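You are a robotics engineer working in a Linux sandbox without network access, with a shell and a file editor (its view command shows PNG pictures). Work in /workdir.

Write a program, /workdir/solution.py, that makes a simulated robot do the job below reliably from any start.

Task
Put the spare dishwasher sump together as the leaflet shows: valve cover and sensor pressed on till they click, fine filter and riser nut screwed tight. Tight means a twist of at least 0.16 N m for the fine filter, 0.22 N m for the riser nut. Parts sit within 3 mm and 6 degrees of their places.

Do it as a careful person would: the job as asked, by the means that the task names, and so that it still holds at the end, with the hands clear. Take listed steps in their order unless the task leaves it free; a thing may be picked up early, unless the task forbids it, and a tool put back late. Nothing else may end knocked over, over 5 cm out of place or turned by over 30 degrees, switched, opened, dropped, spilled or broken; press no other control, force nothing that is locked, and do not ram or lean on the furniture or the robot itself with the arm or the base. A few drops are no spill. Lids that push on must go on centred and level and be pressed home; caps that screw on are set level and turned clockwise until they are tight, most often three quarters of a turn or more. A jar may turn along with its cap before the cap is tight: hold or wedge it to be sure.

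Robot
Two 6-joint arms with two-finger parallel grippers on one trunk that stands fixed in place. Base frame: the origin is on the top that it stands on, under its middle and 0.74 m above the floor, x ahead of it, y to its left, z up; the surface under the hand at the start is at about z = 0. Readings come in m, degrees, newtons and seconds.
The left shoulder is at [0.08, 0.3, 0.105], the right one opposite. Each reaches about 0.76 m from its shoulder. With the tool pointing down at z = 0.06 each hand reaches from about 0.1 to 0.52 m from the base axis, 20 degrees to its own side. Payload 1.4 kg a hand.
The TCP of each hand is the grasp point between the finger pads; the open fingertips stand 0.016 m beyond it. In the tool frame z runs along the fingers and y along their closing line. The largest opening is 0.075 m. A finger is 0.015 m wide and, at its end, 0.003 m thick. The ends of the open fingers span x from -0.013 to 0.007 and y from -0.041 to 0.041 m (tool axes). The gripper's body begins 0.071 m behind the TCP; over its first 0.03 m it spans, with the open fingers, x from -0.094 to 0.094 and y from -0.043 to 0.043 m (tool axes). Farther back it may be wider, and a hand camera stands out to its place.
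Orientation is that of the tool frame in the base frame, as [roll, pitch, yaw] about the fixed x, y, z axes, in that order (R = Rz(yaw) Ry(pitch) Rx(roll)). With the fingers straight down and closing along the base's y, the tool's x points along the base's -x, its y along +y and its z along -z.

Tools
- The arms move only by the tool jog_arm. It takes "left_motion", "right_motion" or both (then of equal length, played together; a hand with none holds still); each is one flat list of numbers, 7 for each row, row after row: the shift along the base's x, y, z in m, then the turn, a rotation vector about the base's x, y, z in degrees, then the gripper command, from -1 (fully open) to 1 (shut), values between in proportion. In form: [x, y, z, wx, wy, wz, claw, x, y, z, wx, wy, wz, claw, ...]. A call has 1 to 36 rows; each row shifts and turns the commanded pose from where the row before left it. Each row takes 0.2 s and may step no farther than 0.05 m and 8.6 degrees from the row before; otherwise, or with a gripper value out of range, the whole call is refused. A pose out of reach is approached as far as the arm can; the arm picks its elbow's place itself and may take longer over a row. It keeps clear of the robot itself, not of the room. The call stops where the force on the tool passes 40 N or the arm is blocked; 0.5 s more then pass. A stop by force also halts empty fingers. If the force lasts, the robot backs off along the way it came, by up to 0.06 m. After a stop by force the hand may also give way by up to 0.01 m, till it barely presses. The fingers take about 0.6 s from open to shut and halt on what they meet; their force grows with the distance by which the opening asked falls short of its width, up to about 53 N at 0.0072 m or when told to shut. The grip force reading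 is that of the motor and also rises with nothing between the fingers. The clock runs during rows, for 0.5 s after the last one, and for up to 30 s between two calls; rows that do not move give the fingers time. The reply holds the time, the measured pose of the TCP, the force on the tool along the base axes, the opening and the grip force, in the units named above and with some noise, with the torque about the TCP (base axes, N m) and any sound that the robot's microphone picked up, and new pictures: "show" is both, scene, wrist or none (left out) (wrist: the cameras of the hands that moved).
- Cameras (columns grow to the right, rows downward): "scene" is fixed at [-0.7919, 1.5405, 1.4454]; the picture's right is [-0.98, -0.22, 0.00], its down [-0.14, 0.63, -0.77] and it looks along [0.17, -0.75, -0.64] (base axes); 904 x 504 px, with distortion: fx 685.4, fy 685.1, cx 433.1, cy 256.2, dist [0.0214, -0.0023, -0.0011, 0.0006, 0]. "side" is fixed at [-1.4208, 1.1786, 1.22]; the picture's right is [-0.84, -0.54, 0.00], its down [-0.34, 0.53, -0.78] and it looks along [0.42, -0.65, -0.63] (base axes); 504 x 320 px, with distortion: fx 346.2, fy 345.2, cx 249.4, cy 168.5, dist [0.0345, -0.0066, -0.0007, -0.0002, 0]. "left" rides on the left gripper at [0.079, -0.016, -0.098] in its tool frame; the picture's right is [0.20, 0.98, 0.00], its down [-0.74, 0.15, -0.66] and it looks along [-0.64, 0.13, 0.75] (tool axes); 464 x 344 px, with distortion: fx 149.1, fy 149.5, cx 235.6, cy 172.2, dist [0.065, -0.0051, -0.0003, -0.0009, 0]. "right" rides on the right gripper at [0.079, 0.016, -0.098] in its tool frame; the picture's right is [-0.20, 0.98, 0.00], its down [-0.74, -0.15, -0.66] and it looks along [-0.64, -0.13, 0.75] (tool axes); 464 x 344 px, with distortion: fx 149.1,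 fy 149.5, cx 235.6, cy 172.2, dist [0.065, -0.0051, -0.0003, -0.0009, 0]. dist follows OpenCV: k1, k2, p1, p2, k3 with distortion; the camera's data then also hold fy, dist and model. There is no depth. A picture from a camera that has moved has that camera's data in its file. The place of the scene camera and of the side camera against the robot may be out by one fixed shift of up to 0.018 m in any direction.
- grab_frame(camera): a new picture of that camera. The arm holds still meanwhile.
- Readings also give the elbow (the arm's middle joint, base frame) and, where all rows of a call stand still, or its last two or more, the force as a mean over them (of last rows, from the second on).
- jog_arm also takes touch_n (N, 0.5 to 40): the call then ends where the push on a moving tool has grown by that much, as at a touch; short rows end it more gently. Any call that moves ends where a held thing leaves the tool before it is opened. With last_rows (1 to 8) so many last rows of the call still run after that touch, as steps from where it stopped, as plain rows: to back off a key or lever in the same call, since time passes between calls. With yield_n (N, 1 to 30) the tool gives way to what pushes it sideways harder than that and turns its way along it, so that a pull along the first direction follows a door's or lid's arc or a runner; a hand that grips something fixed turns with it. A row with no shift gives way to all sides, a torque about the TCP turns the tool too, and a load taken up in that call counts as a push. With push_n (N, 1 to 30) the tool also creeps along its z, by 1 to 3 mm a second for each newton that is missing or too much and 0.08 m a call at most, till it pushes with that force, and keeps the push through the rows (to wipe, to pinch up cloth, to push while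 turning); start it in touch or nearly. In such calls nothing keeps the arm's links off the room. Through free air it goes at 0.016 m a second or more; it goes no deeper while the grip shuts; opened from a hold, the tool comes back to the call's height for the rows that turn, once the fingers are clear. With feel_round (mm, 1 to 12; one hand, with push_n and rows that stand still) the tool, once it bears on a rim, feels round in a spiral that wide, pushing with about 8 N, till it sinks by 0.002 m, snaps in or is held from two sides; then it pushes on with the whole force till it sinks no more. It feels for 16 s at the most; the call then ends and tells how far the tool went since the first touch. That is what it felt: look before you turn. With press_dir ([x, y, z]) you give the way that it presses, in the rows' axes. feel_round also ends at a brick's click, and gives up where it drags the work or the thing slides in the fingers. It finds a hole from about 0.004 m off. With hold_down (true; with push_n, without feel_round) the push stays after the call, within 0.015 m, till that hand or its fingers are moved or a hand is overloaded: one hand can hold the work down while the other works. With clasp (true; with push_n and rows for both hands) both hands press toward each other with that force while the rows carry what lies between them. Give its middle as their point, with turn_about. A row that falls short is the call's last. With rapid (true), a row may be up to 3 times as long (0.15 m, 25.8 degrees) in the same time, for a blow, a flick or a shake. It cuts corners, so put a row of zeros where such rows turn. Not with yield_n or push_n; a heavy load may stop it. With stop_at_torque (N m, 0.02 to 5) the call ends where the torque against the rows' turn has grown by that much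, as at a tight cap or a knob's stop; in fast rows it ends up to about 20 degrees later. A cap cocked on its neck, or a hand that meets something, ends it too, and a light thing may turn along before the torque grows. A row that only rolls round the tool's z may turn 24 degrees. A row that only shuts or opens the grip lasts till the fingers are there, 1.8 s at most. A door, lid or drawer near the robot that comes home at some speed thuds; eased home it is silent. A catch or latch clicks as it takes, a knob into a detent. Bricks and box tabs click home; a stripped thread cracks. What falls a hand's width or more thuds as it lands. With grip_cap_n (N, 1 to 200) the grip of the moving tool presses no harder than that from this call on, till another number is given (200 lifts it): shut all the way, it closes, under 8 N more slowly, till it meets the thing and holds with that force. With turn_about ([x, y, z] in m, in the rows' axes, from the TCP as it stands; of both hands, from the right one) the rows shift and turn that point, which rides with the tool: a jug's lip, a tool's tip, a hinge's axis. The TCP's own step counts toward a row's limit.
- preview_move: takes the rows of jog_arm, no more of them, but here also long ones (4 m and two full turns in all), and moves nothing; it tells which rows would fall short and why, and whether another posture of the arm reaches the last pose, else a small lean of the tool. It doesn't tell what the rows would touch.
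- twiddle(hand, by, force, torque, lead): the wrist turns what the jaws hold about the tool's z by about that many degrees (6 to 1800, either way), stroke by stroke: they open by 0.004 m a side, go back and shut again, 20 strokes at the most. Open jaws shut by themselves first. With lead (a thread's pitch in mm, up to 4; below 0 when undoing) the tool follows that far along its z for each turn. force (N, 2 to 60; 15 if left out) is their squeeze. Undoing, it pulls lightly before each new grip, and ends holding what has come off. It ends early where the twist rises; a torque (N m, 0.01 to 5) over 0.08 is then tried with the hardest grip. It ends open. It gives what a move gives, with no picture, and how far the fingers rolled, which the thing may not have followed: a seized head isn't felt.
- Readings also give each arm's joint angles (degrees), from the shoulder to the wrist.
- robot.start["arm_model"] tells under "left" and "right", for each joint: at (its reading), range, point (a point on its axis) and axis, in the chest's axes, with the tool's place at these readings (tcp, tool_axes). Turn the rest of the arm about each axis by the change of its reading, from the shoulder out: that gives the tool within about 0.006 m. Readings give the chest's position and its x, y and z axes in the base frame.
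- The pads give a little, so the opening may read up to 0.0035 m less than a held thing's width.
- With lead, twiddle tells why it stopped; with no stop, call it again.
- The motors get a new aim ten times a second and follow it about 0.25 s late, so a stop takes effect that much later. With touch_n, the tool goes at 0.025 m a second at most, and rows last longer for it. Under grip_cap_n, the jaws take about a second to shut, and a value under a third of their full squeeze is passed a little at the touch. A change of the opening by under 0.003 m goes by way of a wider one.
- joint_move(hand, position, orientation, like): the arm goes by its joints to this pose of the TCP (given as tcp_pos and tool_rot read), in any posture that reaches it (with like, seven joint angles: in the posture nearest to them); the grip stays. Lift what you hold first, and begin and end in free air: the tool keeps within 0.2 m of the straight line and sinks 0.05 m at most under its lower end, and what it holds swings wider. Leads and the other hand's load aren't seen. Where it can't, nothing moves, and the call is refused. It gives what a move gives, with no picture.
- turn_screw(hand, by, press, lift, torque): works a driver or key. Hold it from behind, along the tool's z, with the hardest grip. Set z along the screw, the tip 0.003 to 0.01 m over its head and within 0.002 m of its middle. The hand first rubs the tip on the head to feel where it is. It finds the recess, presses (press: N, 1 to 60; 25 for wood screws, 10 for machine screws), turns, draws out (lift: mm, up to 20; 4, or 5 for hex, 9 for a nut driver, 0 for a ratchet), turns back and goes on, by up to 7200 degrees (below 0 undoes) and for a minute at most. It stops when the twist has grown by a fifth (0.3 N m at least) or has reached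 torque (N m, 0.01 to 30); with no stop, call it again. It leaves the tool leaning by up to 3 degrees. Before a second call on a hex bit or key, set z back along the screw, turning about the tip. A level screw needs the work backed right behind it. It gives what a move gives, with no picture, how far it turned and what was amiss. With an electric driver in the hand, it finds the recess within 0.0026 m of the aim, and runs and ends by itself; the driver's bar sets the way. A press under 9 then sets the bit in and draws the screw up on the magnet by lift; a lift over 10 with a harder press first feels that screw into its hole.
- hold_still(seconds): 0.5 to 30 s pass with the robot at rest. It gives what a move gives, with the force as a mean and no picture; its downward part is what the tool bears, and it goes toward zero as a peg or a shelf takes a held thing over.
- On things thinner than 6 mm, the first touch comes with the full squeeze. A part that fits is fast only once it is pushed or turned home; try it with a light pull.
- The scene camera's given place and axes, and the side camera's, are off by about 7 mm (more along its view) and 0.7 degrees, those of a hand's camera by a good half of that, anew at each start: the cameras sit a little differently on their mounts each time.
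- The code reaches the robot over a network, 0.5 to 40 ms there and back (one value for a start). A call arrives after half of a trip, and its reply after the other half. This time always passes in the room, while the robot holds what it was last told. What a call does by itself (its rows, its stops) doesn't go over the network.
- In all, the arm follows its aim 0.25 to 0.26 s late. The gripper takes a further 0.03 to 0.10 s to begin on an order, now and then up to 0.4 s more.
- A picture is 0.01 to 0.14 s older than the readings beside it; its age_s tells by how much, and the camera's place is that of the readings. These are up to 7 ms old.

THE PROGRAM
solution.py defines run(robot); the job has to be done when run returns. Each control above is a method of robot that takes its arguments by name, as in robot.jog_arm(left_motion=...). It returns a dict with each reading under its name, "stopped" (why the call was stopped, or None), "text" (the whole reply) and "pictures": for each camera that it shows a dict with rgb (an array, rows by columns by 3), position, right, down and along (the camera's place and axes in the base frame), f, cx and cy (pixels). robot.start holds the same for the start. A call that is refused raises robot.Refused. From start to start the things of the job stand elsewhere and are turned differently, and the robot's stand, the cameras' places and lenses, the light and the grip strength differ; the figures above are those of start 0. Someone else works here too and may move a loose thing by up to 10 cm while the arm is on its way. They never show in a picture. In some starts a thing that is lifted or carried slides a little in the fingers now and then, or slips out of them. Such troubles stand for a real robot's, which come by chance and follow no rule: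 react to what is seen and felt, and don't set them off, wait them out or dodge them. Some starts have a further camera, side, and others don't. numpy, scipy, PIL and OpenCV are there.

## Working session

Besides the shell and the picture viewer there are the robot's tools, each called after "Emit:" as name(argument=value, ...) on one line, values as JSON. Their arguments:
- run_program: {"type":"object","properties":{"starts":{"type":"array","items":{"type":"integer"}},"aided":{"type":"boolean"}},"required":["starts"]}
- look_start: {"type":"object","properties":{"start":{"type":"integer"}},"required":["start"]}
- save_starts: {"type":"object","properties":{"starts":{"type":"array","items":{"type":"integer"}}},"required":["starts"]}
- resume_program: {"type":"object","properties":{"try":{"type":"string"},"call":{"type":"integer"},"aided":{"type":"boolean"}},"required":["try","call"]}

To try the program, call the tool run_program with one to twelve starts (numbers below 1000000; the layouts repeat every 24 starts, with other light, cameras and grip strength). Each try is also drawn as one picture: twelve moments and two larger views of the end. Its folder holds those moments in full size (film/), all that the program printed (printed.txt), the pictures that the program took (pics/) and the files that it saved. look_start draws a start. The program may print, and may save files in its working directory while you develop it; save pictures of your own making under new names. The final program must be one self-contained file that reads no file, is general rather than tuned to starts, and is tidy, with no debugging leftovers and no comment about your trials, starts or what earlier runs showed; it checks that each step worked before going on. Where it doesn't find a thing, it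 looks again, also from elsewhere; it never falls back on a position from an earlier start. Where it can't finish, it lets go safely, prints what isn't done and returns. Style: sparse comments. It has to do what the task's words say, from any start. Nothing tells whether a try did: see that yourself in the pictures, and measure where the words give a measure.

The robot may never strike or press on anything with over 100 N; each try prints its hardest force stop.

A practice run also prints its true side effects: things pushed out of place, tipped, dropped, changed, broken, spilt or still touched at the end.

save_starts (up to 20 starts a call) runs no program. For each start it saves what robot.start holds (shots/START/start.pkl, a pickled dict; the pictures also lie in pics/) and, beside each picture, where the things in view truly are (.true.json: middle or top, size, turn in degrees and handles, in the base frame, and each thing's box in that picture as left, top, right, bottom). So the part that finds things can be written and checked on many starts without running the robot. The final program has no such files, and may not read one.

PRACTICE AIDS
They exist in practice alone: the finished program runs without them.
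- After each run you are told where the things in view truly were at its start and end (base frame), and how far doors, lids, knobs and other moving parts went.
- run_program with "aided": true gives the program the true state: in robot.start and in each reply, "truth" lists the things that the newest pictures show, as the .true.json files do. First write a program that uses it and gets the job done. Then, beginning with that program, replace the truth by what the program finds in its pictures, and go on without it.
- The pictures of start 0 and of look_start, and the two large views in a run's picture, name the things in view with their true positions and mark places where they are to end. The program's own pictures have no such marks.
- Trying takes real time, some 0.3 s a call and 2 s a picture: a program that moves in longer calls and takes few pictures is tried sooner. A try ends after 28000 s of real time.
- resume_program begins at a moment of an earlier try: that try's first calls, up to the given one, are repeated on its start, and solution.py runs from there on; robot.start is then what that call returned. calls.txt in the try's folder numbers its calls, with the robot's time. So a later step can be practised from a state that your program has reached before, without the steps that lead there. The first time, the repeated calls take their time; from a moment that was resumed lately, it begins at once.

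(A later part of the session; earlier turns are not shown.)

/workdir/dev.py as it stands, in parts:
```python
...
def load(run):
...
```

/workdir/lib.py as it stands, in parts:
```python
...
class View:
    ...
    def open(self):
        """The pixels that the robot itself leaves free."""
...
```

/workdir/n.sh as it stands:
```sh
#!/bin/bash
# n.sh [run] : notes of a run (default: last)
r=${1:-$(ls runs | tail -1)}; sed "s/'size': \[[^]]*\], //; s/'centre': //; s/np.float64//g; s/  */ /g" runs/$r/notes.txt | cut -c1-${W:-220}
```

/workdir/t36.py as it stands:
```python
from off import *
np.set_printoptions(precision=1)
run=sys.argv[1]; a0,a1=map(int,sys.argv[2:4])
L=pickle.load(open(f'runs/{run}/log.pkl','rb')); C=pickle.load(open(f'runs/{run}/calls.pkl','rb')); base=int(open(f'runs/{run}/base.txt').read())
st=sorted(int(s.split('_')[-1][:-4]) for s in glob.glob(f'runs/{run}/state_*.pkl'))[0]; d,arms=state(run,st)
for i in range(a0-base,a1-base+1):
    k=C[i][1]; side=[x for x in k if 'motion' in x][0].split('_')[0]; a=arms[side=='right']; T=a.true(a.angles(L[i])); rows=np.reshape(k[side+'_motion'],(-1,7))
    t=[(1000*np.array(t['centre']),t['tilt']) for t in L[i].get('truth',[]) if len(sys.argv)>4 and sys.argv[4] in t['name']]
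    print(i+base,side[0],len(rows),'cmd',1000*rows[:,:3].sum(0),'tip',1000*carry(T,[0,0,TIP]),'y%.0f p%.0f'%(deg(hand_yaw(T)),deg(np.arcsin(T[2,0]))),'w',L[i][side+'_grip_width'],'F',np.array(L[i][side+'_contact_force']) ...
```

View /workdir/v/a.png

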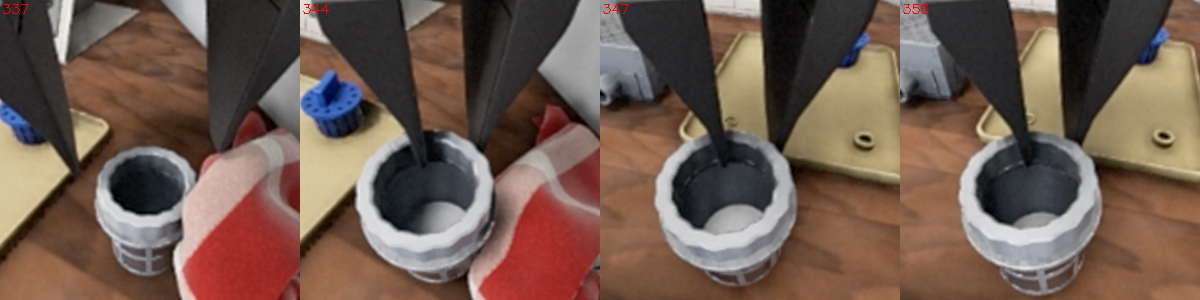

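```bash
cd /workdir && W=150 ./n.sh 030_start90 | awk '$1>=262 && $1<=358' | grep -v "spot"; grep -ah "place riser nut" runs/02[789]*/notes.txt runs/030*/notes.txt | sed 's/  */ /g; s/np.float64//g' | cut -c1-150
```

```text
265 down [-0.5 0.6 -2.2 8.3 0.9 2.5]
267 grip 0.0368 52.3 [ 0.2 -0.5 1.4 -5. -1. -2.1]
269 inhand 0.83 [ -0.8 0.7 0.8 -3.1 -51.4 0.2] 0.0368 (array([ 6.6, -3.8, 1.1]), 0)
271 inhand 0.69 [-0.6 -0.6 0.8 22.4 20.6 0.7] 0.0366 (array([ 7.5, -6.6, 2. ]), 3)
271 sump 0.65 [-0.1 -0.2 -0.2 0.2 0. -0.1]
276 peck [-0.3 -0. 1.9 0.8 3.4 -2.5] [ 1.2 0.5 -0.4]
277 more [-0.8 -0.1 3.9 -1.7 6.4 -0.8] [0.5 0.1 2.3]
282 in [-0.5 -0.7 4.2 -3.1 -4.2 -0.9] [1.8 0.2 2.9]
285 sump 0.63 [-0.3 -0.1 0. 0.6 0.2 -0.1]
285 place riser nut 0.82 [ 0.6 1.6 4.9 -3.9 -5.7 -0. ] {[0.315, 0.103, 0.082], 'tilt': 0} 0.97
285 KEEP
290 stroke 0.0368 119 [-0.4 -0.4 -1.6] [-0.2 2. 0.7] [-38. 10. 2.] 
295 stroke 0.0368 120 [-0.4 -0.5 -0.8] [ 1.9 -0.8 0.8] [-2. 13. 8.] 
300 stroke 0.0368 120 [ 0.1 -0.9 -1.4] [ 1.3 -0.7 0.4] [-13. -6. 2.] 
306 stroke 0.0364 119 [-0.1 -1.3 -0.7] [1.3 0.4 1.3] [-21. 15. 1.] 
311 stroke 0.0368 119 [-0.2 -0.6 -0.5] [-1.2 1.1 -0.4] [-19. -8. 5.] 
316 stroke 0.0368 119 [ 0.7 -0.3 -1.2] [-0.5 -1.4 -0.3] [ 16. -46. 9.] 
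320 stroke 0.0364 119 [ 0.3 -0.3 -1.5] [-0.7 -1.3 -0.3] [ 6. -46. 7.] 
325 stroke 0.0364 119 [ 0.1 -1. -1.4] [ 2. -0.9 2.9] [-12. 30. 5.] 
330 stroke 0.0368 119 [ 0.5 -1.9 -1.3] [ 0.2 -0.5 0.4] [ -5. -14. 4.] 
338 stroke 0.0366 19 [-0. -0.6 1. ] [1.1 0.1 1.3] [-20. -15. -4.] stopped in row 8 (left hand): the torque 
343 stroke 0.0368 0 [-0.2 -0.5 -0.2] [ 0. -0.3 0.5] [-17. -21. -5.] stopped in row 3 (left hand): the torque 
346 sump 0.58 [-0.7 0.1 -0. -0.3 -0.1 -2.5]
346 place riser nut 0.68 [ 0.6 0.3 -3.3 0.3 4.6 -0. ] {[0.315, 0.103, 0.073], 'tilt': 0} 0.96
346 TROUBLE riser nut it does not screw home
346 KEEP
351 find_sump 0.61 [ 0.2 0.3 -0.3 -1.9 -0.4 -5.7]
357 find riser nut (array([452.7, 94.8, 18.7]), (90.46057259364432))
357 KEEP
357 TROUBLE riser nut no hand can take it from where it lies
357 KEEP
253 place riser nut 0.88 [-0.7 -0.9 5.6 -8.7 6.3 -0.1] {'centre': [0.326, 0.104, 0.082], 'size': [0.038, 0.038, 0.018], 'tilt': 0} 0.94
322 place riser nut 0.68 [ 0.4 0.5 -1.5 -1.5 3. -0. ] {'centre': [0.325, 0.104, 0.073], 'size': [0.038, 0.038, 0.018], 'tilt': 0} 0.96
275 place riser nut 0.87 [ -0. 0. 8.4 -38.3 34.2 0.3] {'centre': [0.354, 0.143, 0.082], 'size': [0.038, 0.038, 0.018], 'tilt': 0} 0.97
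340 place riser nut 0.72 [-0.1 0.1 0.5 1.3 0. 0. ] {'centre': [0.354, 0.143, 0.073], 'size': [0.038, 0.038, 0.018], 'tilt': 0} 0.95
279 place riser nut 0.87 [ 0.1 0.1 8. 10. -21.3 -0. ] {'centre': [0.321, 0.111, 0.082], 'size': [0.038, 0.038, 0.018], 'tilt': 0} 0.94
344 place riser nut 0.82 [ -0.2 -0.1 0.7 -2. -25.6 0. ] {'centre': [0.321, 0.111, 0.073], 'size': [0.038, 0.038, 0.018], 'tilt': 0} 0.96
299 place riser nut 0.93 [ 0.2 0.3 8.2 0.1 -17.1 -0. ] {'centre': [0.292, 0.144, 0.082], 'size': [0.038, 0.038, 0.018], 'tilt': 0} 0.94
364 place riser nut 0.72 [ -0.3 0.1 1. -7.2 -12. 0. ] {'centre': [0.292, 0.144, 0.073], 'size': [0.038, 0.038, 0.018], 'tilt': 0} 0.96
247 place riser nut 0.88 [ 0.1 -0.3 9.4 -34.5 -19.4 -0.4] {'centre': [0.308, -0.038, 0.082], 'size': [0.038, 0.038, 0.018], 'tilt': 0} 0.96
323 place riser nut 0.8 [ -0.1 -0.3 1.2 0.9 -13.7 -0. ] {'centre': [0.308, -0.038, 0.073], 'size': [0.038, 0.038, 0.018], 'tilt': 0} 0.95
236 place riser nut 0.86 [ 0.1 0. 7.9 -38.6 0. 0.3] {'centre': [0.318, -0.175, 0.082], 'size': [0.038, 0.038, 0.018], 'tilt': 0} 0.97
298 place riser nut 0.73 [ 0.2 0.1 -0.1 13.4 -22. -0.2] {'centre': [0.318, -0.175, 0.073], 'size': [0.038, 0.038, 0.018], 'tilt': 0} 0.93
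215 place riser nut 0.81 [ 0.2 -0. 7. -1.2 -8.5 0. ] {'centre': [0.32, 0.111, 0.082], 'size': [0.038, 0.038, 0.018], 'tilt': 0} 0.97
281 place riser nut 0.77 [ 0.4 -0.2 -1.2 0.7 5.2 -0. ] {'centre': [0.32, 0.111, 0.073], 'size': [0.038, 0.038, 0.018], 'tilt': 0} 0.95
216 place riser nut 0.84 [ 0.5 -0.6 9.3 -9.4 -37.7 0.4] {'centre': [0.266, 0.153, 0.082], 'size': [0.038, 0.038, 0.018], 'tilt': 0} 0.83
279 place riser nut 0.83 [ 0.4 -0.9 0.1 35.6 -12. 0.2] {'centre': [0.266, 0.153, 0.073], 'size': [0.038, 0.038, 0.018], 'tilt': 0} 0.83
308 place riser nut 0.81 [ 0.6 -0.4 7.9 -99.4 -17.4 -6. ] {'centre': [0.305, 0.108, 0.082], 'size': [0.038, 0.038, 0.018], 'tilt': 0} 0.97
377 place riser nut 0.58 [-0.1 0.8 -1.8 -0.8 4.6 -0. ] {'centre': [0.305, 0.108, 0.073], 'size': [0.038, 0.038, 0.018], 'tilt': 0} 0.97
313 place riser nut 0.95 [ 0.4 0.8 6.7 33.3 -16.3 0.3] {'centre': [0.319, 0.107, 0.082], 'size': [0.038, 0.038, 0.018], 'tilt': 0} 0.97
382 place riser nut 0.71 [ 0.2 0.4 -1.1 -7.9 8.9 0.2] {'centre': [0.319, 0.107, 0.073], 'size': [0.038, 0.038, 0.018], 'tilt': 0} 0.96
209 place riser nut 0.9 [ 0.6 -0.7 8.1 14.3 -42.6 -0.4] {'centre': [0.319, 0.11, 0.082], 'size': [0.038, 0.038, 0.018], 'tilt': 0} 0.97
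286 place riser nut 0.75 [ 0.3 -0.6 -0.5 6.3 17.5 -0.1] {'centre': [0.319, 0.11, 0.073], 'size': [0.038, 0.038, 0.018], 'tilt': 0} 0.95
219 place riser nut 0.85 [ 0.2 0.2 8.1 41.4 -7.4 -0.1] {'centre': [0.354, 0.143, 0.082], 'size': [0.038, 0.038, 0.018], 'tilt': 0} 0.97
275 place riser nut 0.74 [ 0.4 -0.1 0.1 18. -1.9 0. ] {'centre': [0.354, 0.143, 0.073], 'size': [0.038, 0.038, 0.018], 'tilt': 0} 0.96
225 place riser nut 0.88 [ 0.3 -0.1 7.2 8.7 -5. 0. ] {'centre': [0.354, 0.143, 0.082], 'size': [0.038, 0.038, 0.018], 'tilt': 0} 0.97
291 place riser nut 0.89 [ 0.2 -0.9 -0.2 6.4 5.5 0. ] {'centre': [0.353, 0.143, 0.073], 'size': [0.038, 0.038, 0.018], 'tilt': 0} 0.94
268 place riser nut 0.89 [ 0.4 -0.6 8.8 -17.4 -20.4 -4.8] {'centre': [0.318, 0.108, 0.082], 'size': [0.038, 0.038, 0.018], 'tilt': 0} 0.97
334 place riser nut 0.68 [ -0.3 0.3 1.2 -17.9 -16.5 0.1] {'centre': [0.319, 0.108, 0.073], 'size': [0.038, 0.038, 0.018], 'tilt': 0} 0.92
251 place riser nut 0.84 [-0.5 -0.2 7. -8.6 22.2 -0. ] {'centre': [0.354, 0.143, 0.082], 'size': [0.038, 0.038, 0.018], 'tilt': 0} 0.97
313 place riser nut 0.82 [ 0.2 -0.5 -0.2 21.4 -10.7 -0.1] {'centre': [0.354, 0.143, 0.073], 'size': [0.038, 0.038, 0.018], 'tilt': 0} 0.97
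285 place riser nut 0.82 [ 0.6 1.6 4.9 -3.9 -5.7 -0. ] {'centre': [0.315, 0.103, 0.082], 'size': [0.038, 0.038, 0.018], 'tilt': 0} 0.97
346 place riser nut 0.68 [ 0.6 0.3 -3.3 0.3 4.6 -0. ] {'centre': [0.315, 0.103, 0.073], 'size': [0.038, 0.038, 0.018], 'tilt': 0} 0.96
221 place riser nut 0.83 [-0.2 1. 6.1 10.6 2.6 0. ] {'centre': [0.342, 0.15, 0.082], 'size': [0.038, 0.038, 0.018], 'tilt': 0} 0.97
285 place riser nut 0.67 [-0.1 0.3 -0.7 12.8 6.6 -0. ] {'centre': [0.342, 0.15, 0.073], 'size': [0.038, 0.038, 0.018], 'tilt': 0} 0.97
257 place riser nut 0.74 [ 0.6 0.3 7.4 -7. -11.6 -0.1] {'centre': [0.332, 0.079, 0.082], 'size': [0.038, 0.038, 0.018], 'tilt': 0} 0.96
318 place riser nut 0.79 [ -0. -0.8 1. 27.4 -24.4 -0.1] {'centre': [0.332, 0.079, 0.073], 'size': [0.038, 0.038, 0.018], 'tilt': 0} 0.95
363 place riser nut 0.78 [ 0.5 0.1 7.7 -13.5 -37.1 1.3] {'centre': [0.337, 0.141, 0.082], 'size': [0.038, 0.038, 0.018], 'tilt': 0} 0.94
433 place riser nut 0.69 [ 0.5 0.4 -1. 0.1 3.3 0. ] {'centre': [0.336, 0.141, 0.073], 'size': [0.038, 0.038, 0.018], 'tilt': 0} 0.93
223 place riser nut 0.82 [ 0.2 0.3 6.3 6.2 -11.9 -0. ] {'centre': [0.335, 0.15, 0.082], 'size': [0.038, 0.038, 0.018], 'tilt': 0} 0.97
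288 place riser nut 0.71 [ 0.1 -0.5 -0.2 17.8 -11.4 -0.1] {'centre': [0.334, 0.15, 0.073], 'size': [0.038, 0.038, 0.018], 'tilt': 0} 0.95
305 place riser nut 0.76 [ 0.3 -0.3 9. 9.5 -43.9 1.4] {'centre': [0.294, 0.103, 0.082], 'size': [0.038, 0.038, 0.018], 'tilt': 0} 0.96
375 place riser nut 0.74 [ 0.3 -0.2 -0.5 2.5 -4.5 0. ] {'centre': [0.294, 0.103, 0.073], 'size': [0.038, 0.038, 0.018], 'tilt': 0} 0.93
```

```bash
cd /workdir && W=170 ./n.sh 030_start94 | awk '$1>=120 && $1<=300' | grep -v "spot\|peck"; W=170 ./n.sh 030_start98 | awk '$1>=75 && $1<=140' | grep -v "spot"; python3 t36.py 030_start98 84 96 ball
```

```text
122 down [ 0.3 0.5 -0.9 -1.2 4.2 4.7]
123 grip 0.0147 36.6 [-0.4 0.6 -0.5 1.5 1.2 2.8]
125 inhand 0.66 [-0.1 0.3 0. 3.7 4.9 -0.1] 0.0147 (array([-5.7, 1.8, 0.1]), 0)
127 inhand 0.84 [ 0.4 0.1 -0.2 24.7 37.1 -0.5] 0.0147 (array([-6.2, 2.2, 0.1]), 1)
127 sump 0.92 [ 0.2 0.4 -0.2 -0.5 -0.8 0.2]
135 sump 0.87 [ 0. 0.1 -0.1 0.4 -0.8 -1.4]
135 place water sensor 0.75 [ 0.2 -0.1 1.8 -5.9 16.1 -0. ] {[0.288, 0.127, 0.052], 'tilt': 0} 0.97
135 KEEP
139 press [ 0.6 -0. -2.8 -14.4 -9.4 2.6] [-0.9 1.7 9.5] snap
141 sump 0.91 [-0.2 -0.4 0. -1.1 1.1 -1.6]
141 place water sensor 0.67 [-0. 0.6 -0.6 -3.7 1.7 0. ] {[0.288, 0.127, 0.051], 'tilt': 0} 0.96
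141 KEEP
143 hover valve cover 0.76 [-0.2 -0.2 -0.1 0.1 0.1 -0. ]
149 down [ 0.6 1.5 -5.4 10.8 3.8 2.1]
154 grip 0.0285 38.4 [ 2.2 -1. 0.3 -1.3 -0.8 5.5]
156 inhand 0.65 [-1.8 0.4 0.3 6.9 16.7 -0.4] 0.0285 (array([-5.1, 1.4, 2.8]), 0)
158 inhand 0.66 [ -0.9 0.1 -0.8 -5.6 -19.3 0.1] 0.0285 (array([-9.1, 2.6, 2.2]), 1)
158 sump 0.85 [ 0.3 0.3 0.1 -1.6 0.1 -3.3]
165 sump 0.91 [-0.2 0. 0.1 -0.9 -0.3 -3.6]
165 place valve cover 0.11 [ 0.2 0.2 0.4 -0.5 0.5 -0. ] {[0.278, 0.178, 0.055], 'tilt': 31} 0.54
165 TROUBLE valve cover it is not at its place
165 KEEP
171 find_sump 0.75 [-0.3 -0.4 -0.4 3.1 -0.1 2. ]
179 find valve cover (array([284.2, 176. , 52.5]), (0.0021093992846154055))
179 KEEP
181 hover valve cover 0.76 [-0.1 0.1 0. 0. -0. -0. ]
184 down [-0.3 -0.2 -0.5 -1.6 0.8 4.1]
185 grip 0.0312 39.2 [-1.2 2. -1.4 15.5 4. -0.9]
187 inhand 0.47 [ -1.8 0.5 -0.9 -9.1 -28.5 0.6] 0.0312 (array([-7.9, 2.2, 1.2]), 25)
189 inhand 0.46 [ -0.3 -0.1 -0.1 -2.6 -14. 0.1] 0.0312 (array([-7.7, 0.6, 1.3]), 26)
189 sump 0.84 [ 0.5 1. 0.4 -2.1 0.4 -0.5]
234 TROUBLE valve cover it does not go in
234 KEEP
237 inhand 0.57 [ -0.1 -0.4 -0.4 4.7 -27.5 0.7] 0.0312 (array([-5.7, 1.5, 1.9]), 22)
240 setdown [-0.3 1.3 3.1 1.2 1.5 -2. ] valve cover {[0.152, -0.017, 0.013], 'tilt': 21}
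248 find valve cover (array([159. , -18.4, 8. ]), (0.00025627434997878664))
254 find_sump 0.79 [-0.5 0.6 -0.3 0.5 1. 1.3]
254 KEEP
256 hover valve cover 0.9 [ 0.1 -1.1 0.2 -0.1 0.1 0. ]
259 down [ 0.9 0. -0.8 1.9 5.3 1.1]
263 grip 0.0285 36.8 [-0.6 0.4 -0.3 -1.5 1. 0.9]
265 inhand 0.94 [ 1. -0.2 -1.1 6.4 -30.1 0.7] 0.0285 (array([-4.8, 1.5, -0.7]), 0)
267 inhand 1 [ -0. -0. -0.2 12.1 -34. 0.6] 0.0285 (array([-5.3, 2.4, -1. ]), 1)
267 sump 0.83 [ 0.8 0.4 0.4 -1.5 -0.5 -3.1]
284 more [ 0.5 1.3 4.8 3. 0.1 -0.2] [ 2.6 -1. 1.2]
287 sump 0.88 [ 0.4 0.3 0.7 -0.6 0.1 -5.6]
287 place valve cover 0.85 [ 0.4 -0.3 1. -1.1 2.7 0. ] {[0.285, 0.173, 0.053], 'tilt': 0} 0.96
287 KEEP
291 press [ 0.6 -0.2 -1.2 -9.9 -10.8 3.6] [ 0.4 1.4 13.2] snap
293 sump 0.82 [ 0.3 -0.4 1. -0.9 0.8 -6.8]
293 place valve cover 0.84 [-0. 0.1 0.6 1.8 14.6 -0.2] {[0.285, 0.173, 0.051], 'tilt': 0} 0.95
293 KEEP
295 hover sieve plate 0.81 [-0.6 0. -0. -1. -0.1 -1.7]
75 press [-0.6 -1.5 2.8 -3.6 -5.7 -3.9] [ 0.5 -0.1 0. ] 
77 sump 1 [ 0.8 0.2 -0.2 -0. 1.9 2.6]
77 place riser seal 0.82 [ 0.7 0.7 6.3 -65.7 36. -0. ] {[0.294, 0.103, 0.057], 'tilt': 0} 0.75
77 KEEP
80 hover valve ball 1 [-0.2 0.8 -0. -0. -0. 0. ]
86 down [-2. -0.7 -5.7 -0.1 13.7 -2.6]
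89 grip 0.0144 28.1 [ 0.2 -0.1 1.8 -0.4 -1.9 2.4]
91 inhand 1 [-0.4 0.1 -0.1 0. -0.2 -0.1] 0.0144 (array([7. , 3.3, 1.4]), 79)
93 STOP stopped in row 19 (right hand): the arm was blocked; the commanded pose is now the measured one
93 TROUBLE valve ball the right arm met something on its way
93 KEEP
96 inhand 0.56 [-0.5 -0.3 -0.2 -0.1 -0.7 0.4] 0.0144 (array([ 5.4, 1.7, -1.6]), 50)
98 setdown [ 131.2 228.9 277.2 186.8 -680. 282.3] valve ball {[0.26, 0.153, 0.29], 'tilt': 50}
100 sump 0 [0. 0. 0. 0. 0. 0.]
129 find valve ball (array([284. , 140. , 47.6]), (8.537736462515939e-07))
135 find_sump 0.9 [ 0.4 -0.2 1. -1.3 -2.4 2.3]
135 KEEP
137 hover valve ball 0.93 [-0.9 1.8 -0.1 -0. -0. 0. ]
84 r 1 cmd [0.9 0.4 1.9] tip [ 435.3 -141.3   15.9] y-0 p-14 w 0.0281 F [-0.8 -0.2 -0.8] {}   (array([ 442., -138.,    8.]), 0)
85 r 1 cmd [-0.1  0.8  1.2] tip [ 434.9 -140.5   15.9] y0 p-14 w 0.0281 F [-1.3  0.1  0.3] {}   (array([ 442., -138.,    8.]), 0)
86 r 2 cmd [  0.3   0.2 -12.8] tip [ 437.4 -139.8    8.9] y0 p-15 w 0.0281 F [-0.9  0.2  0.7] {'touch_n': 7}   (array([ 442., -138.,    8.]), 0)
87 r 1 cmd [-2.  -0.6 -5.5] tip [ 433.6 -140.5    2.1] y-0 p-14 w 0.0281 F [ 1.7  1.6 -0.3] {}   (array([ 442., -138.,    8.]), 0)
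88 r 1 cmd [ 1.6 -0.   1. ] tip [ 434.6 -140.9    3. ] y-0 p-14 w 0.0281 F [-1.9 -1.2 -0.7] {}   (array([ 442., -138.,    8.]), 0)
89 r 2 cmd [0. 0. 0.] tip [ 435.  -140.3    1.3] y-0 p-14 w 0.0144 F [ 0.1  0.  -0.1] {'grip_cap_n': 30}   (array([ 442., -137.,    9.]), 79)
90 r 5 cmd [-0.  -0.2 32. ] tip [ 434.5 -140.4   30. ] y-0 p-13 w 0.0144 F [-0.7  0.1 -0.6] {}   (array([ 441., -137.,   37.]), 79)
91 r 1 cmd [0. 0. 0.] tip [ 434.5 -140.4   29.9] y-0 p-13 w 0.0144 F [ 0.2 -0.1 -0.7] {'show': 'wrist'}   (array([ 441., -137.,   38.]), 79)
92 r 36 cmd [-36.5 143.7 422.2] tip [ 336.5 -117.5  647. ] y37 p-39 w 0.0144 F [ 1.  -0.4 -0.1] {}   (array([ 340., -120.,  647.]), 44)
93 r 19 cmd [-150.   127.  -388.9] tip [258.5 153.2 286.3] y69 p-34 w 0.0144 F [ 0.4 -0.2  0.1] {} : the arm was blocked; the commanded pose is   (array([259., 153., 290.]), 50)
94 r 4 cmd [0. 0. 0.] tip [258.5 153.3 286.2] y69 p-34 w 0.0144 F [ 0.4 -0.5 -0.5] {}   (array([259., 153., 290.]), 50)
95 r 22 cmd [-135.4 -227.6 -240.2] tip [258.5 153.3 286.2] y69 p-34 w 0.0144 F [ 0.2 -0.7 -0.8] {}   (array([260., 153., 290.]), 50)
96 r 1 cmd [0. 0. 0.] tip [258.5 153.3 286.2] y69 p-34 w 0.0144 F [0.4 0.5 0.5] {'show': 'wrist'}   (array([260., 153., 290.]), 50)
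```

```bash
cd /workdir && python3 - <<'E'
import pickle,numpy as np
L=pickle.load(open('/workdir/runs/030_start98/log.pkl','rb')); C=pickle.load(open('/workdir/runs/030_start98/calls.pkl','rb'))
np.set_printoptions(precision=3,suppress=True,linewidth=150)
for i in range(91,104):
    r=L[i]; print(i,[k for k in C[i][1]],r['t'],r['right_tcp_pos'],r['right_tool_rot'],r['right_joint angles'],r['right_elbow'],[l[:260] for l in r['text'].split('\n') if not l.startswith(('left_','right_','t:','chest','truth'))][:4])
print(L[0]['arm_model']['right']['range'], L[92]['left_tcp_pos'],L[92]['left_elbow'])
E
python3 t36.py 030_start98 96 103 ball
```

```text
91 ['right_motion', 'show'] 194.6 [0.4397, -0.1418, 0.0455] [-179.7, 10.2, -180.0] [22.0, 32.7, 0.0, 79.5, 58.4, 94.1, 21.7] [0.211, -0.2389, 0.327] ["right joints allow a turn about the tool's z of: [90.0, -140.0]", 'head pan, tilt: [1.4, 53.2]']
92 ['right_motion'] 202.2 [0.3511, -0.1284, 0.6305] [-76.5, 41.1, -29.0] [19.9, 9.9, 0.0, 11.7, 56.5, 58.4, -41.8] [0.1209, -0.278, 0.3652] ['right hand out of reach, approached as far as the arm can: row 26 (row 26: the arm is stretched; short by 0.019 m and 4.0 degrees)', "right joints allow a turn about the tool's z of: [0.0, 0.0]", 'head pan, tilt: [1.4, 53.2]']
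93 ['right_motion'] 207.0 [0.2676, 0.1358, 0.2934] [-144.0, 32.6, -87.8] [74.3, 48.2, 0.0, 1.1, 89.6, 115.2, -16.6] [0.1189, -0.0909, 0.281] ["right joints allow a turn about the tool's z of: [30.0, 0.0]", 'head pan, tilt: [1.4, 53.2]', 'stops so far: 1', 'stopped in row 19 (right hand): the arm was blocked; the commanded pose is now the measured one']
94 ['right_motion'] 208.3 [0.2676, 0.1359, 0.2933] [-144.0, 32.6, -87.8] [74.3, 48.2, 0.0, 1.1, 89.6, 115.2, -16.6] [0.1189, -0.0909, 0.281] ["right joints allow a turn about the tool's z of: [30.0, 0.0]", 'head pan, tilt: [1.4, 53.2]', 'stops so far: 1']
95 ['right_motion'] 211.0 [0.2676, 0.1359, 0.2933] [-144.0, 32.6, -87.8] [74.3, 48.3, 0.0, 1.1, 89.6, 115.2, -16.6] [0.1189, -0.0909, 0.281] ['right hand out of reach, approached as far as the arm can: row 1 (row 1: joint 3, 4 at its end (1 is at the shoulder); short by 0.007 m and 2.0 degrees)', "right joints allow a turn about the tool's z of: [30.0, 0.0]", 'head pan, tilt: [1.4, 53.2]', 'stops so far: 1']
96 ['right_motion', 'show'] 211.8 [0.2676, 0.1359, 0.2933] [-144.0, 32.6, -87.8] [74.3, 48.3, 0.0, 1.1, 89.6, 115.2, -16.6] [0.1189, -0.0909, 0.281] ["right joints allow a turn about the tool's z of: [30.0, 0.0]", 'head pan, tilt: [1.4, 53.2]', 'stops so far: 1']
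97 ['right_motion'] 212.5 [0.2677, 0.1359, 0.2933] [-144.0, 32.6, -87.8] [74.3, 48.3, 0.0, 1.1, 89.6, 115.2, -16.6] [0.1189, -0.0909, 0.281] ["right joints allow a turn about the tool's z of: [30.0, 0.0]", 'head pan, tilt: [1.4, 53.2]', 'stops so far: 1']
98 ['right_motion', 'touch_n'] 213.2 [0.2677, 0.1359, 0.2933] [-144.0, 32.6, -87.8] [74.3, 48.3, 0.0, 1.1, 89.6, 115.2, -16.6] [0.1189, -0.0909, 0.281] ["right joints allow a turn about the tool's z of: [30.0, 0.0]", 'head pan, tilt: [1.4, 53.2]', 'stops so far: 1']
99 ['right_motion'] 214.4 [0.2677, 0.1359, 0.2933] [-144.0, 32.6, -87.8] [74.3, 48.3, 0.0, 1.1, 89.6, 115.2, -16.6] [0.1189, -0.0909, 0.281] ["right joints allow a turn about the tool's z of: [30.0, 0.0]", 'head pan, tilt: [1.4, 53.2]', 'heard: thud', 'stops so far: 1']
100 ['right_motion'] 215.1 [0.2677, 0.136, 0.2933] [-144.0, 32.6, -87.8] [74.3, 48.3, 0.0, 1.1, 89.6, 115.2, -16.6] [0.1189, -0.0909, 0.281] ["right joints allow a turn about the tool's z of: [30.0, 0.0]", 'head pan, tilt: [1.4, 53.2]', 'stops so far: 1']
101 ['right_motion'] 218.7 [0.2677, 0.136, 0.2932] [-144.0, 32.6, -87.8] [74.3, 48.3, 0.0, 1.1, 89.6, 115.2, -16.6] [0.1189, -0.0909, 0.281] ['right hand out of reach, approached as far as the arm can: row 1 (row 1: joint 3, 4 at its end (1 is at the shoulder); short by 0.004 m and 2.0 degrees)', "right joints allow a turn about the tool's z of: [30.0, 0.0]", 'head pan, tilt: [1.4, 53.2]', 'stops so far: 1']
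102 ['right_motion', 'show'] 219.4 [0.2677, 0.136, 0.2932] [-144.0, 32.6, -87.8] [74.3, 48.3, 0.0, 1.1, 89.6, 115.2, -16.6] [0.1189, -0.0909, 0.281] ["right joints allow a turn about the tool's z of: [30.0, 0.0]", 'head pan, tilt: [1.4, 53.2]', 'stops so far: 1']
103 ['right_motion'] 223.2 [0.3612, -0.0045, 0.1246] [-175.4, 5.4, -80.3] [48.6, 35.0, 0.0, 58.3, 79.8, 88.7, -50.9] [0.1729, -0.1719, 0.321] ["right joints allow a turn about the tool's z of: [170.0, -60.0]", 'head pan, tilt: [1.4, 53.2]', 'stops so far: 1']
[[-148.0, 173.0], [-88.0, 118.0], [0.0, 0.0], [2.0, 175.0], [-88.0, 88.0], [2.0, 178.0], [-118.0, 118.0]] [0.2111, 0.4013, 0.215] [-0.0408, 0.2349, 0.329]
96 r 1 cmd [0. 0. 0.] tip [258.5 153.3 286.2] y69 p-34 w 0.0144 F [0.4 0.5 0.5] {'show': 'wrist'}   (array([260., 153., 290.]), 50)
97 r 1 cmd [0. 0. 0.] tip [258.6 153.3 286.2] y69 p-34 w 0.0144 F [ 0.2 -0.5  0.8] {}   (array([260., 153., 290.]), 50)
98 r 1 cmd [0. 0. 0.] tip [258.6 153.3 286.2] y69 p-34 w 0.0144 F [-0.8 -1.   0.4] {'touch_n': 7}   (array([260., 153., 290.]), 50)
99 r 2 cmd [0. 0. 0.] tip [258.6 153.3 286.2] y69 p-34 w 0.0234 F [ 0.1 -0.6  0.3] {}  thud (array([290., 142.,  48.]), 128)
100 r 1 cmd [0. 0. 0.] tip [258.6 153.4 286.2] y69 p-34 w 0.0234 F [ 0.  -0.3  0.3] {}   (array([290., 142.,  48.]), 128)
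101 r 12 cmd [  16.8    4.7 -166.9] tip [258.6 153.4 286.1] y69 p-34 w 0.0234 F [ 0.4 -0.1  0.5] {}   (array([290., 142.,  48.]), 128)
102 r 1 cmd [0. 0. 0.] tip [258.6 153.4 286.1] y69 p-34 w 0.0234 F [-1.  -0.3 -0.1] {'show': 'wrist'}   (array([290., 142.,  48.]), 128)
103 r 9 cmd [  93.7 -142.6 -167.5] tip [352.    4.8 108.1] y99 p-6 w 0.0234 F [-2.1 -1.6 -1.5] {}   (array([290., 142.,  48.]), 128)
```

```bash
cd /workdir && cat t44.py t46.py; python3 t44.py 030 cover | cut -c1-220; python3 t44.py 029 cover | cut -c1-220; grep -ah "place fine" runs/02[89]*/notes.txt runs/030*/notes.txt | sed 's/  */ /g; s/np.float64//g' | cut -d' ' -f5-9,20- | cut -c1-60 | paste - - -
```

```text
import glob,re,sys,numpy as np
np.set_printoptions(precision=1,suppress=True,linewidth=200)
D={}
for f in sorted(glob.glob('runs/'+(sys.argv[1] if len(sys.argv)>1 else '02[4578]')+'_*/notes.txt')):
    part=None; seq=[]; ih=[]
    for l in open(f):
        w=l.split()
        if len(w)<2: continue
        num=lambda k=0: np.array(re.findall(r'\[([^\]]*)\]',l)[k].split(),float)
        if w[1]=='hover': part=w[3]; seq=[]; ih=[]
        if w[1]=='inhand': ih.append((w[2],num()[:3]))
        if w[1]=='peck': seq.append(float(num()[2]))
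        if w[1] in('place','TROUBLE') and ih and len(ih)>1:
            D.setdefault(part,[]).append(f"{f[5:8]}/{f[14:16]}@{w[0]} {ih[0][0]} {ih[0][1]} {ih[-1][0]} {ih[-1][1]} n{len(seq)} {seq[:4]}"+(' TROUBLE' if w[1]=='TROUBLE' else '')); ih=[]
for k,v in D.items():
    if len(sys.argv)>2 and k not in sys.argv[2]: continue
    print(k); [print('  ',x) for x in v]
from off import *
np.set_printoptions(precision=0)
P={p.name.split()[1]:p for p in parts()}
D=pickle.load(open('inhand.pkl','rb'))
for part in sys.argv[1:]:
    p=P[part]; M=[]
    for run,n,k,v,pose in [d for d in D if d[2]==part]:
        v.colours=v.colours.astype(np.float32)
        o=np.array([fit(p.shape,frame(-UP*slide)@pose,[v],[0.0015,0.001,0.001,0.04,0.06,0.03],(4,2,1.5),about=v.hand@frame(UP*(TIP-p.depth))).odds for slide in (-0.006,-0.003,0,0.003,0.006,0.009)])
        o-=o[2]; M.append(o)
        if o[3:].max()>0: print(part,run,n,o)
    print(part,len(M),np.median(M,0),np.max(M,0))
cover
   030/87@170 0.91 [ 0.8  0.6 -0.8] 1 [ 0.  -0.2 -0.3] n2 [-0.3, 1.0]
   030/88@202 1 [ 0.2  0.1 -1.7] 0.97 [ 0.1  0.2 -0.3] n1 [4.8]
   030/90@184 0.63 [0.4 0.3 0.3] 0.97 [ 1.7  0.2 -0.5] n44 [-1.0, -1.0, -0.9, -0.8] TROUBLE
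   030/90@212 0.76 [ 0.7  0.4 -0.7] 1 [ 0.1 -0.2 -0.5] n1 [4.5]
   030/91@160 0.71 [ 1.1 -0.2 -0.9] 0.94 [ 0.7  0.2 -0.6] n11 [-0.4, 0.3, -0.2, -0.3]
   030/93@160 1 [ 0.3  0.3 -0.5] 1 [ 0.3 -0.1 -0.5] n2 [1.0, 5.2]
   030/94@165 0.65 [-1.8  0.4  0.3] 0.66 [-0.9  0.1 -0.8] n1 [3.0]
   030/94@234 0.47 [-1.8  0.5 -0.9] 0.46 [-0.3 -0.1 -0.1] n44 [-2.8, -2.6, -2.2, -2.7] TROUBLE
   030/94@287 0.94 [ 1.  -0.2 -1.1] 1 [-0.  -0.  -0.2] n11 [-0.5, -1.2, -0.8, -1.4]
   030/95@169 1 [ 0.6  0.  -1.3] 1 [ 0.1 -0.3 -0.2] n8 [-0.4, -0.6, -0.3, -0.3]
   030/98@201 1 [ 0.7  0.1 -0.3] 1 [ 0.2  0.  -0.5] n3 [0.7, 0.7, 4.3]
cover
   029/72@141 0.74 [-1.4  0.   0.6] 0.94 [ 0.2  0.2 -1. ] n2 [-0.2, 2.6]
   029/73@164 0.61 [ 0.5  0.5 -0.2] 0.97 [ 0.5 -0.  -0.7] n2 [0.9, 5.2]
   029/75@198 0.35 [-0.3 -0.2  0. ] 0.97 [ 0.4  0.1 -0.4] n44 [-0.4, -0.2, -0.1, -0.4] TROUBLE
   029/75@232 0.77 [ 0.4  0.5 -1.5] 0.97 [-0.  -0.3 -0.3] n1 [2.7]
   029/77@196 0.65 [ 0.7 -0.3 -0.3] 0.85 [0.5 0.3 0. ] n44 [0.2, 0.2, 0.3, -3.6] TROUBLE
   029/77@239 0.91 [ 2.2  0.  -1.3] 1 [-0.1  0.2 -0.1] n6 [-0.7, -0.5, -0.6, 0.4]
   029/80@153 0.78 [-0.1  0.7 -0.7] 0.97 [-0.2 -0.2 -0.2] n2 [0.1, 3.2]
   029/83@144 0.97 [ 0.2 -0.2 -1.7] 0.91 [0.2 0.3 0.1] n1 [3.5]
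   029/84@161 1 [ 1.2 -0.  -1. ] 1 [ 0.3  0.2 -0.2] n1 [4.5]
0.81 [ 0. 0.2 2.9 0.059, 0.068], 'tilt': 0} 0.96	0.76 [-0.4 -0.1 0.5 5.6 0.068], 'tilt': 0} 0.96	0.85 [ -0.8 -0.4 3.7 0.059, 0.068], 'tilt': 0} 0.96
0.74 [-0.4 0.1 -0.2 4.6 0.068], 'tilt': 0} 0.96	0.77 [-0.4 0.4 4.3 16.7 0.068], 'tilt': 0} 0.81	0.87 [-0.5 0.4 0.6 6.3 0.068], 'tilt': 0} 0.77
0.85 [-0.2 0.4 2. 2.3 0.068], 'tilt': 0} 0.96	0.83 [-0.1 -0. -0.3 2. 0.068], 'tilt': 0} 0.96	0.8 [-0.3 0.2 3.1 2.9 0.068], 'tilt': 0} 0.32
0.8 [-0.7 0.7 1.3 8.2 0.068], 'tilt': 0} 0.49	0.71 [-0. 0. 1. 12.1 0.068], 'tilt': 0} 0.34	0.77 [-0.3 0.4 -0.1 6.2 0.068], 'tilt': 0} 0.42
0.8 [0.1 0.3 2.1 2.1 0.068], 'tilt': 0} 0.96	0.82 [-0.1 0.3 -1.2 -0.8 0.068], 'tilt': 0} 0.96	0.83 [0.1 0.5 2.2 7. 0.068], 'tilt': 0} 0.96
0.86 [-0.2 0.3 -1. -0.6 0.068], 'tilt': 0} 0.96	0.83 [-0.3 0.3 2.8 6.3 0.068], 'tilt': 0} 0.96	0.78 [ 0. 0.1 -0.8 0.059, 0.068], 'tilt': 0} 0.96
0.82 [-0.4 0.6 2.4 6.4 0.068], 'tilt': 0} 0.96	0.76 [-0.5 -0.1 0.1 3.2 0.068], 'tilt': 0} 0.96	0.82 [-0.1 0.5 2.9 6.8 0.068], 'tilt': 0} 0.96
0.83 [-0.2 0.4 -0.3 4.5 0.068], 'tilt': 0} 0.96	0.75 [-0.1 0.5 2.1 4.9 0.068], 'tilt': 0} 0.94	0.85 [-0.1 0.5 -1. 3.5 0.068], 'tilt': 0} 0.96
0.82 [ 0. 0.6 1.6 0.059, 0.068], 'tilt': 0} 0.96	0.87 [-0.4 0.4 -1. -0. 0.068], 'tilt': 0} 0.96	0.78 [-0.2 0.2 3.2 9.9 0.068], 'tilt': 0} 0.77
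0.83 [-0.2 0.1 0.2 7.1 0.068], 'tilt': 0} 0.8	0.86 [-0.3 0.2 2.2 2.9 0.068], 'tilt': 0} 0.96	0.82 [-0.2 0.5 -1.2 -2.1 0.068], 'tilt': 0} 0.96
0.75 [-0.3 0.1 2.7 6.8 0.068], 'tilt': 0} 0.96	0.77 [-0.3 0.4 -1. 2.9 0.068], 'tilt': 0} 0.96	0.83 [-0.1 0.1 3.2 3.6 0.068], 'tilt': 0} 0.73
0.84 [-0.6 -0.1 1.2 15.1 'tilt': 0} 0.89		
```

```bash
cd /workdir && python3 t36.py 030_start94 143 166 cover; W=170 ./n.sh 030_start90 | awk '$1>=118 && $1<=146' | grep -v "spot"; python3 t36.py 030_start90 122 140 cover
```

```text
143 l 1 cmd [0. 0. 0.] tip [340.7 -48.3  42.6] y46 p-0 w 0.0423 F [0.4 0.6 0.6] {'show': 'wrist'}   (array([333., -45.,  12.]), 0)
144 l 2 cmd [ -3.1  -0.4 -21.7] tip [337.  -49.   19.9] y45 p-0 w 0.0423 F [ 0.6 -1.2  1.1] {}   (array([333., -45.,  12.]), 0)
145 l 1 cmd [0.6 0.7 1.1] tip [337.1 -48.1  16.9] y45 p-0 w 0.0423 F [ 0.5 -1.1 -0.5] {}   (array([333., -45.,  12.]), 0)
146 l 1 cmd [ 0.5 -0.2  4.1] tip [337.  -48.   19.5] y45 p-0 w 0.0423 F [-0.1 -0.7  0.1] {}   (array([333., -45.,  12.]), 0)
147 l 1 cmd [ 0.6 -0.3  1.5] tip [337.1 -47.6  20.4] y45 p-0 w 0.0423 F [ 0.4 -1.1 -0.6] {}   (array([333., -45.,  12.]), 0)
148 l 1 cmd [ 0.5 -0.7  0.6] tip [338.7 -49.3  23.1] y45 p-0 w 0.0423 F [ 0.5 -0.5  0.5] {}   (array([333., -45.,  12.]), 0)
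149 l 2 cmd [ -1.    0.5 -16.3] tip [337.1 -50.   12.3] y45 p0 w 0.0423 F [0.1 0.  0.7] {'touch_n': 7}   (array([333., -45.,  12.]), 0)
150 l 1 cmd [ 0.6  1.4 -5.5] tip [336.3 -47.5   5.2] y45 p0 w 0.0423 F [-0.2  1.3  0.2] {}   (array([333., -45.,  12.]), 0)
151 l 1 cmd [ 1.3 -0.9  1.8] tip [337.9 -48.2   5.7] y45 p-0 w 0.0423 F [-1.8  3.7 -0.7] {}   (array([333., -45.,  12.]), 0)
152 l 1 cmd [-0.3 -0.2  1.2] tip [339.4 -48.3   7. ] y45 p-0 w 0.0423 F [-1.2  1.5 -0.5] {}   (array([333., -45.,  12.]), 0)
153 l 1 cmd [-1.8 -0.1 -0.1] tip [336.4 -47.6   4.4] y45 p-0 w 0.0423 F [ 1.3 -1.5 -0.4] {}   (array([333., -45.,  12.]), 0)
154 l 2 cmd [0. 0. 0.] tip [335.4 -47.4   6.6] y45 p-0 w 0.0285 F [-1.   1.1 -1. ] {'grip_cap_n': 40}   (array([332., -43.,  15.]), 1)
155 l 5 cmd [ 0.1  0.5 32. ] tip [336.2 -47.7  35.3] y45 p-0 w 0.0285 F [-0.2  0.  -0.9] {}   (array([333., -43.,  43.]), 0)
156 l 1 cmd [0. 0. 0.] tip [336.4 -47.6  35.2] y45 p-0 w 0.0285 F [-0.7  0.6 -0.3] {'show': 'wrist'}   (array([333., -44.,  43.]), 0)
157 l 14 cmd [-45.3 221.6  29.8] tip [288.2 167.4  72.3] y-9 p-1 w 0.0285 F [-0.1 -0.8  0.6] {}   (array([282., 170.,  81.]), 1)
158 l 1 cmd [0. 0. 0.] tip [287.6 167.5  71.9] y-9 p-1 w 0.0285 F [ 1.1 -0.8 -0.5] {'show': 'wrist'}   (array([282., 170.,  80.]), 1)
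159 l 2 cmd [  0.4   2.6 -15.3] tip [289.6 170.3  58.9] y-9 p-0 w 0.0285 F [-0.5 -0.1 -0.2] {}   (array([284., 173.,  67.]), 1)
160 l 1 cmd [-1.6 -0.1 -2.2] tip [287.9 171.1  56.8] y-9 p0 w 0.0285 F [ 0.1 -0.7 -0.5] {}   (array([283., 174.,  65.]), 0)
161 l 1 cmd [-0.  -0.9  0. ] tip [287.3 170.6  56. ] y-9 p0 w 0.0285 F [-0.6  0.  -0.5] {}   (array([282., 174.,  64.]), 0)
162 l 3 cmd [-0.  -0.1 -8.2] tip [288.1 170.9  49.9] y-9 p0 w 0.0285 F [1.5 0.4 2.2] {}   (array([283., 174.,  58.]), 0)
163 l 2 cmd [0. 0. 0.] tip [287.8 171.   49.4] y-9 p0 w 0.0375 F [0.5 0.1 0.2] {}   (array([279., 177.,  55.]), 27)
164 l 2 cmd [ 0.1  0.3 30.1] tip [287.3 171.4  75.3] y-9 p1 w 0.0375 F [-0.4 -0.3 -0.4] {}   (array([278., 178.,  55.]), 31)
165 l 1 cmd [0. 0. 0.] tip [287.4 171.3  75.2] y-9 p1 w 0.0375 F [ 0.4 -0.1 -0.4] {'show': 'wrist'}   (array([278., 178.,  55.]), 31)
166 l 10 cmd [-84.  224.8 113.2] tip [213.7 387.3 187.2] y30 p-23 w 0.0375 F [ 0.7 -0.1 -0.3] {}   (array([278., 178.,  55.]), 31)
125 press [ -1.3 1.2 -1.9 -7.3 -11.8 -6.6] [1.2 0.7 9.2] snap
127 sump 0.74 [ 0.2 -0.6 -0.1 -1.1 -2. -4.4]
127 place water sensor 0.6 [ 0.4 0.4 -0.2 -3.6 6.1 -0. ] {[0.266, 0.089, 0.051], 'tilt': 0} 0.96
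127 KEEP
129 hover valve cover 0.84 [ 3.3 0.9 0.1 0.1 0. -0. ]
132 down [ 1.1 -1.5 0.6 -2. -4.8 5.2]
135 grip 0.0284 35.2 [-0.4 -0.1 -0.7 -1.6 1. -1.8]
137 inhand 0.63 [ 0.4 0.3 0.3 -0.4 -9.2 0.1] 0.0284 (array([ 3.3, -4.9, 1.5]), 5)
139 inhand 0.97 [ 1.7 0.2 -0.5 -13.7 25.1 -0.1] 0.0284 (array([ 8. , -5. , 1.5]), 14)
139 sump 0.85 [ 0.5 -0.2 -0.3 -1.1 -0.9 0.7]
141 peck [-0.4 -0.1 -1. 3.5 3.2 0.5] [1.1 0. 6.2]
142 peck [-0.2 -0.2 -1. 3.6 3.3 -1.3] [0.3 1. 6.1]
143 peck [-0.5 0.1 -0.9 2.6 4.8 -1.3] [0.9 1. 4.9]
144 peck [-0.9 0.3 -0.8 -0.4 -3.6 4.1] [1.4 0.5 5.5]
145 peck [ 0.6 -0.4 -1.1 -2.3 -6.9 2.5] [1.8 0.8 6.5]
146 peck [-1.8 0.6 -0.7 -2.6 3.7 -6.3] [ 1. -0.4 6.5]
122 l 1 cmd [-0.8  0.5 -0.8] tip [258.3  94.4  70.1] y49 p0 w 0.005 F [ 0.1 -0.6  0.2] {}   (array([ 209., -147.,   13.]), 0)
123 l 1 cmd [-0.9  0.2 -0.6] tip [258.2  94.4  70. ] y49 p0 w 0.005 F [-0.8 -0.2  0.2] {}   (array([ 209., -147.,   13.]), 0)
124 l 1 cmd [-0.9  0.2 -9.8] tip [256.7  97.   60. ] y49 p-0 w 0.005 F [ 0.7 -1.2  1.6] {'touch_n': 7}   (array([ 209., -147.,   13.]), 0)
125 l 5 cmd [0. 0. 0.] tip [256.3  95.7  58.3] y49 p-0 w 0.005 F [1.2 0.7 9.2] {'push_n': 12}  snap (array([ 209., -147.,   13.]), 0)
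126 l 6 cmd [ 1.6 -1.1 36.2] tip [257.3  95.3  80.8] y49 p0 w 0.005 F [-0.1  0.  -0.5] {}   (array([ 209., -147.,   13.]), 0)
127 l 1 cmd [0. 0. 0.] tip [257.4  95.2  80.8] y49 p0 w 0.005 F [-0.5 -0.2 -0.7] {'show': 'wrist'}   (array([ 209., -147.,   13.]), 0)
128 l 10 cmd [ -59.2 -235.9  -38.4] tip [ 202.8 -142.3   39.6] y18 p-0 w 0.042 F [ 1.  -2.9  1.6] {}   (array([ 209., -147.,   13.]), 0) (array([ 227., -137., -390.]), 0)
129 l 1 cmd [0. 0. 0.] tip [ 202.9 -142.4   39.1] y18 p-0 w 0.042 F [ 0.2 -0.9  0.5] {'show': 'wrist'}   (array([ 209., -147.,   13.]), 0) (array([ 227., -137., -390.]), 0)
130 l 2 cmd [  2.6   0.5 -18.1] tip [ 204.2 -141.6   20. ] y18 p-0 w 0.042 F [-0.2 -0.6  0.5] {}   (array([ 209., -147.,   13.]), 0) (array([ 227., -137., -390.]), 0)
131 l 1 cmd [ 1.4 -0.   1. ] tip [ 206.  -142.2   21.5] y17 p-0 w 0.042 F [-0.2  0.7 -1.4] {}   (array([ 209., -147.,   13.]), 0) (array([ 227., -137., -390.]), 0)
132 l 2 cmd [ -0.6   0.4 -14.5] tip [ 204.3 -140.1    6.4] y17 p0 w 0.042 F [-1.6  4.7 -0.3] {'touch_n': 7}   (array([ 209., -147.,   13.]), 0) (array([ 227., -137., -390.]), 0)
133 l 1 cmd [ 1.1 -1.5  0.6] tip [ 206.3 -143.4    8.9] y18 p0 w 0.042 F [ 0.  -0.9  0.1] {}   (array([ 209., -147.,   13.]), 0) (array([ 227., -137., -390.]), 0)
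134 l 1 cmd [-0.9  1.6 -1.9] tip [ 206.2 -141.6    7.7] y18 p-0 w 0.042 F [-0.6 -0.2  0. ] {}   (array([ 209., -147.,   13.]), 0) (array([ 227., -137., -390.]), 0)
135 l 2 cmd [0. 0. 0.] tip [ 205.9 -141.5    7.7] y18 p-0 w 0.0284 F [ 0.1 -2.1  0.7] {'grip_cap_n': 40}   (array([ 208., -146.,   13.]), 0) (array([ 227., -137., -390.]), 0)
136 l 5 cmd [ 0.3  0.2 32. ] tip [ 205.8 -140.4   32.5] y17 p0 w 0.0284 F [-0.1  2.5 -2.2] {}   (array([ 209., -145.,   38.]), 5) (array([ 227., -137., -390.]), 0)
137 l 1 cmd [0. 0. 0.] tip [ 205.6 -140.    32.5] y17 p0 w 0.0284 F [-0.4  0.7 -2.3] {'show': 'wrist'}   (array([ 208., -145.,   38.]), 5) (array([ 227., -137., -390.]), 0)
138 l 17 cmd [ 56.1 279.3  32.3] tip [257.3 139.   76.9] y34 p0 w 0.0284 F [ 0.4 -1.   0.2] {}   (array([263., 133.,  83.]), 14)
139 l 1 cmd [0. 0. 0.] tip [257.2 139.1  76.9] y34 p0 w 0.0284 F [0.7 0.  0.3] {'show': 'wrist'}   (array([263., 133.,  83.]), 14)
140 l 2 cmd [  0.9   2.3 -19.8] tip [258.5 141.9  56.7] y34 p-1 w 0.0284 F [ 2.1 -1.3  0.6] {}   (array([264., 136.,  63.]), 13)
```

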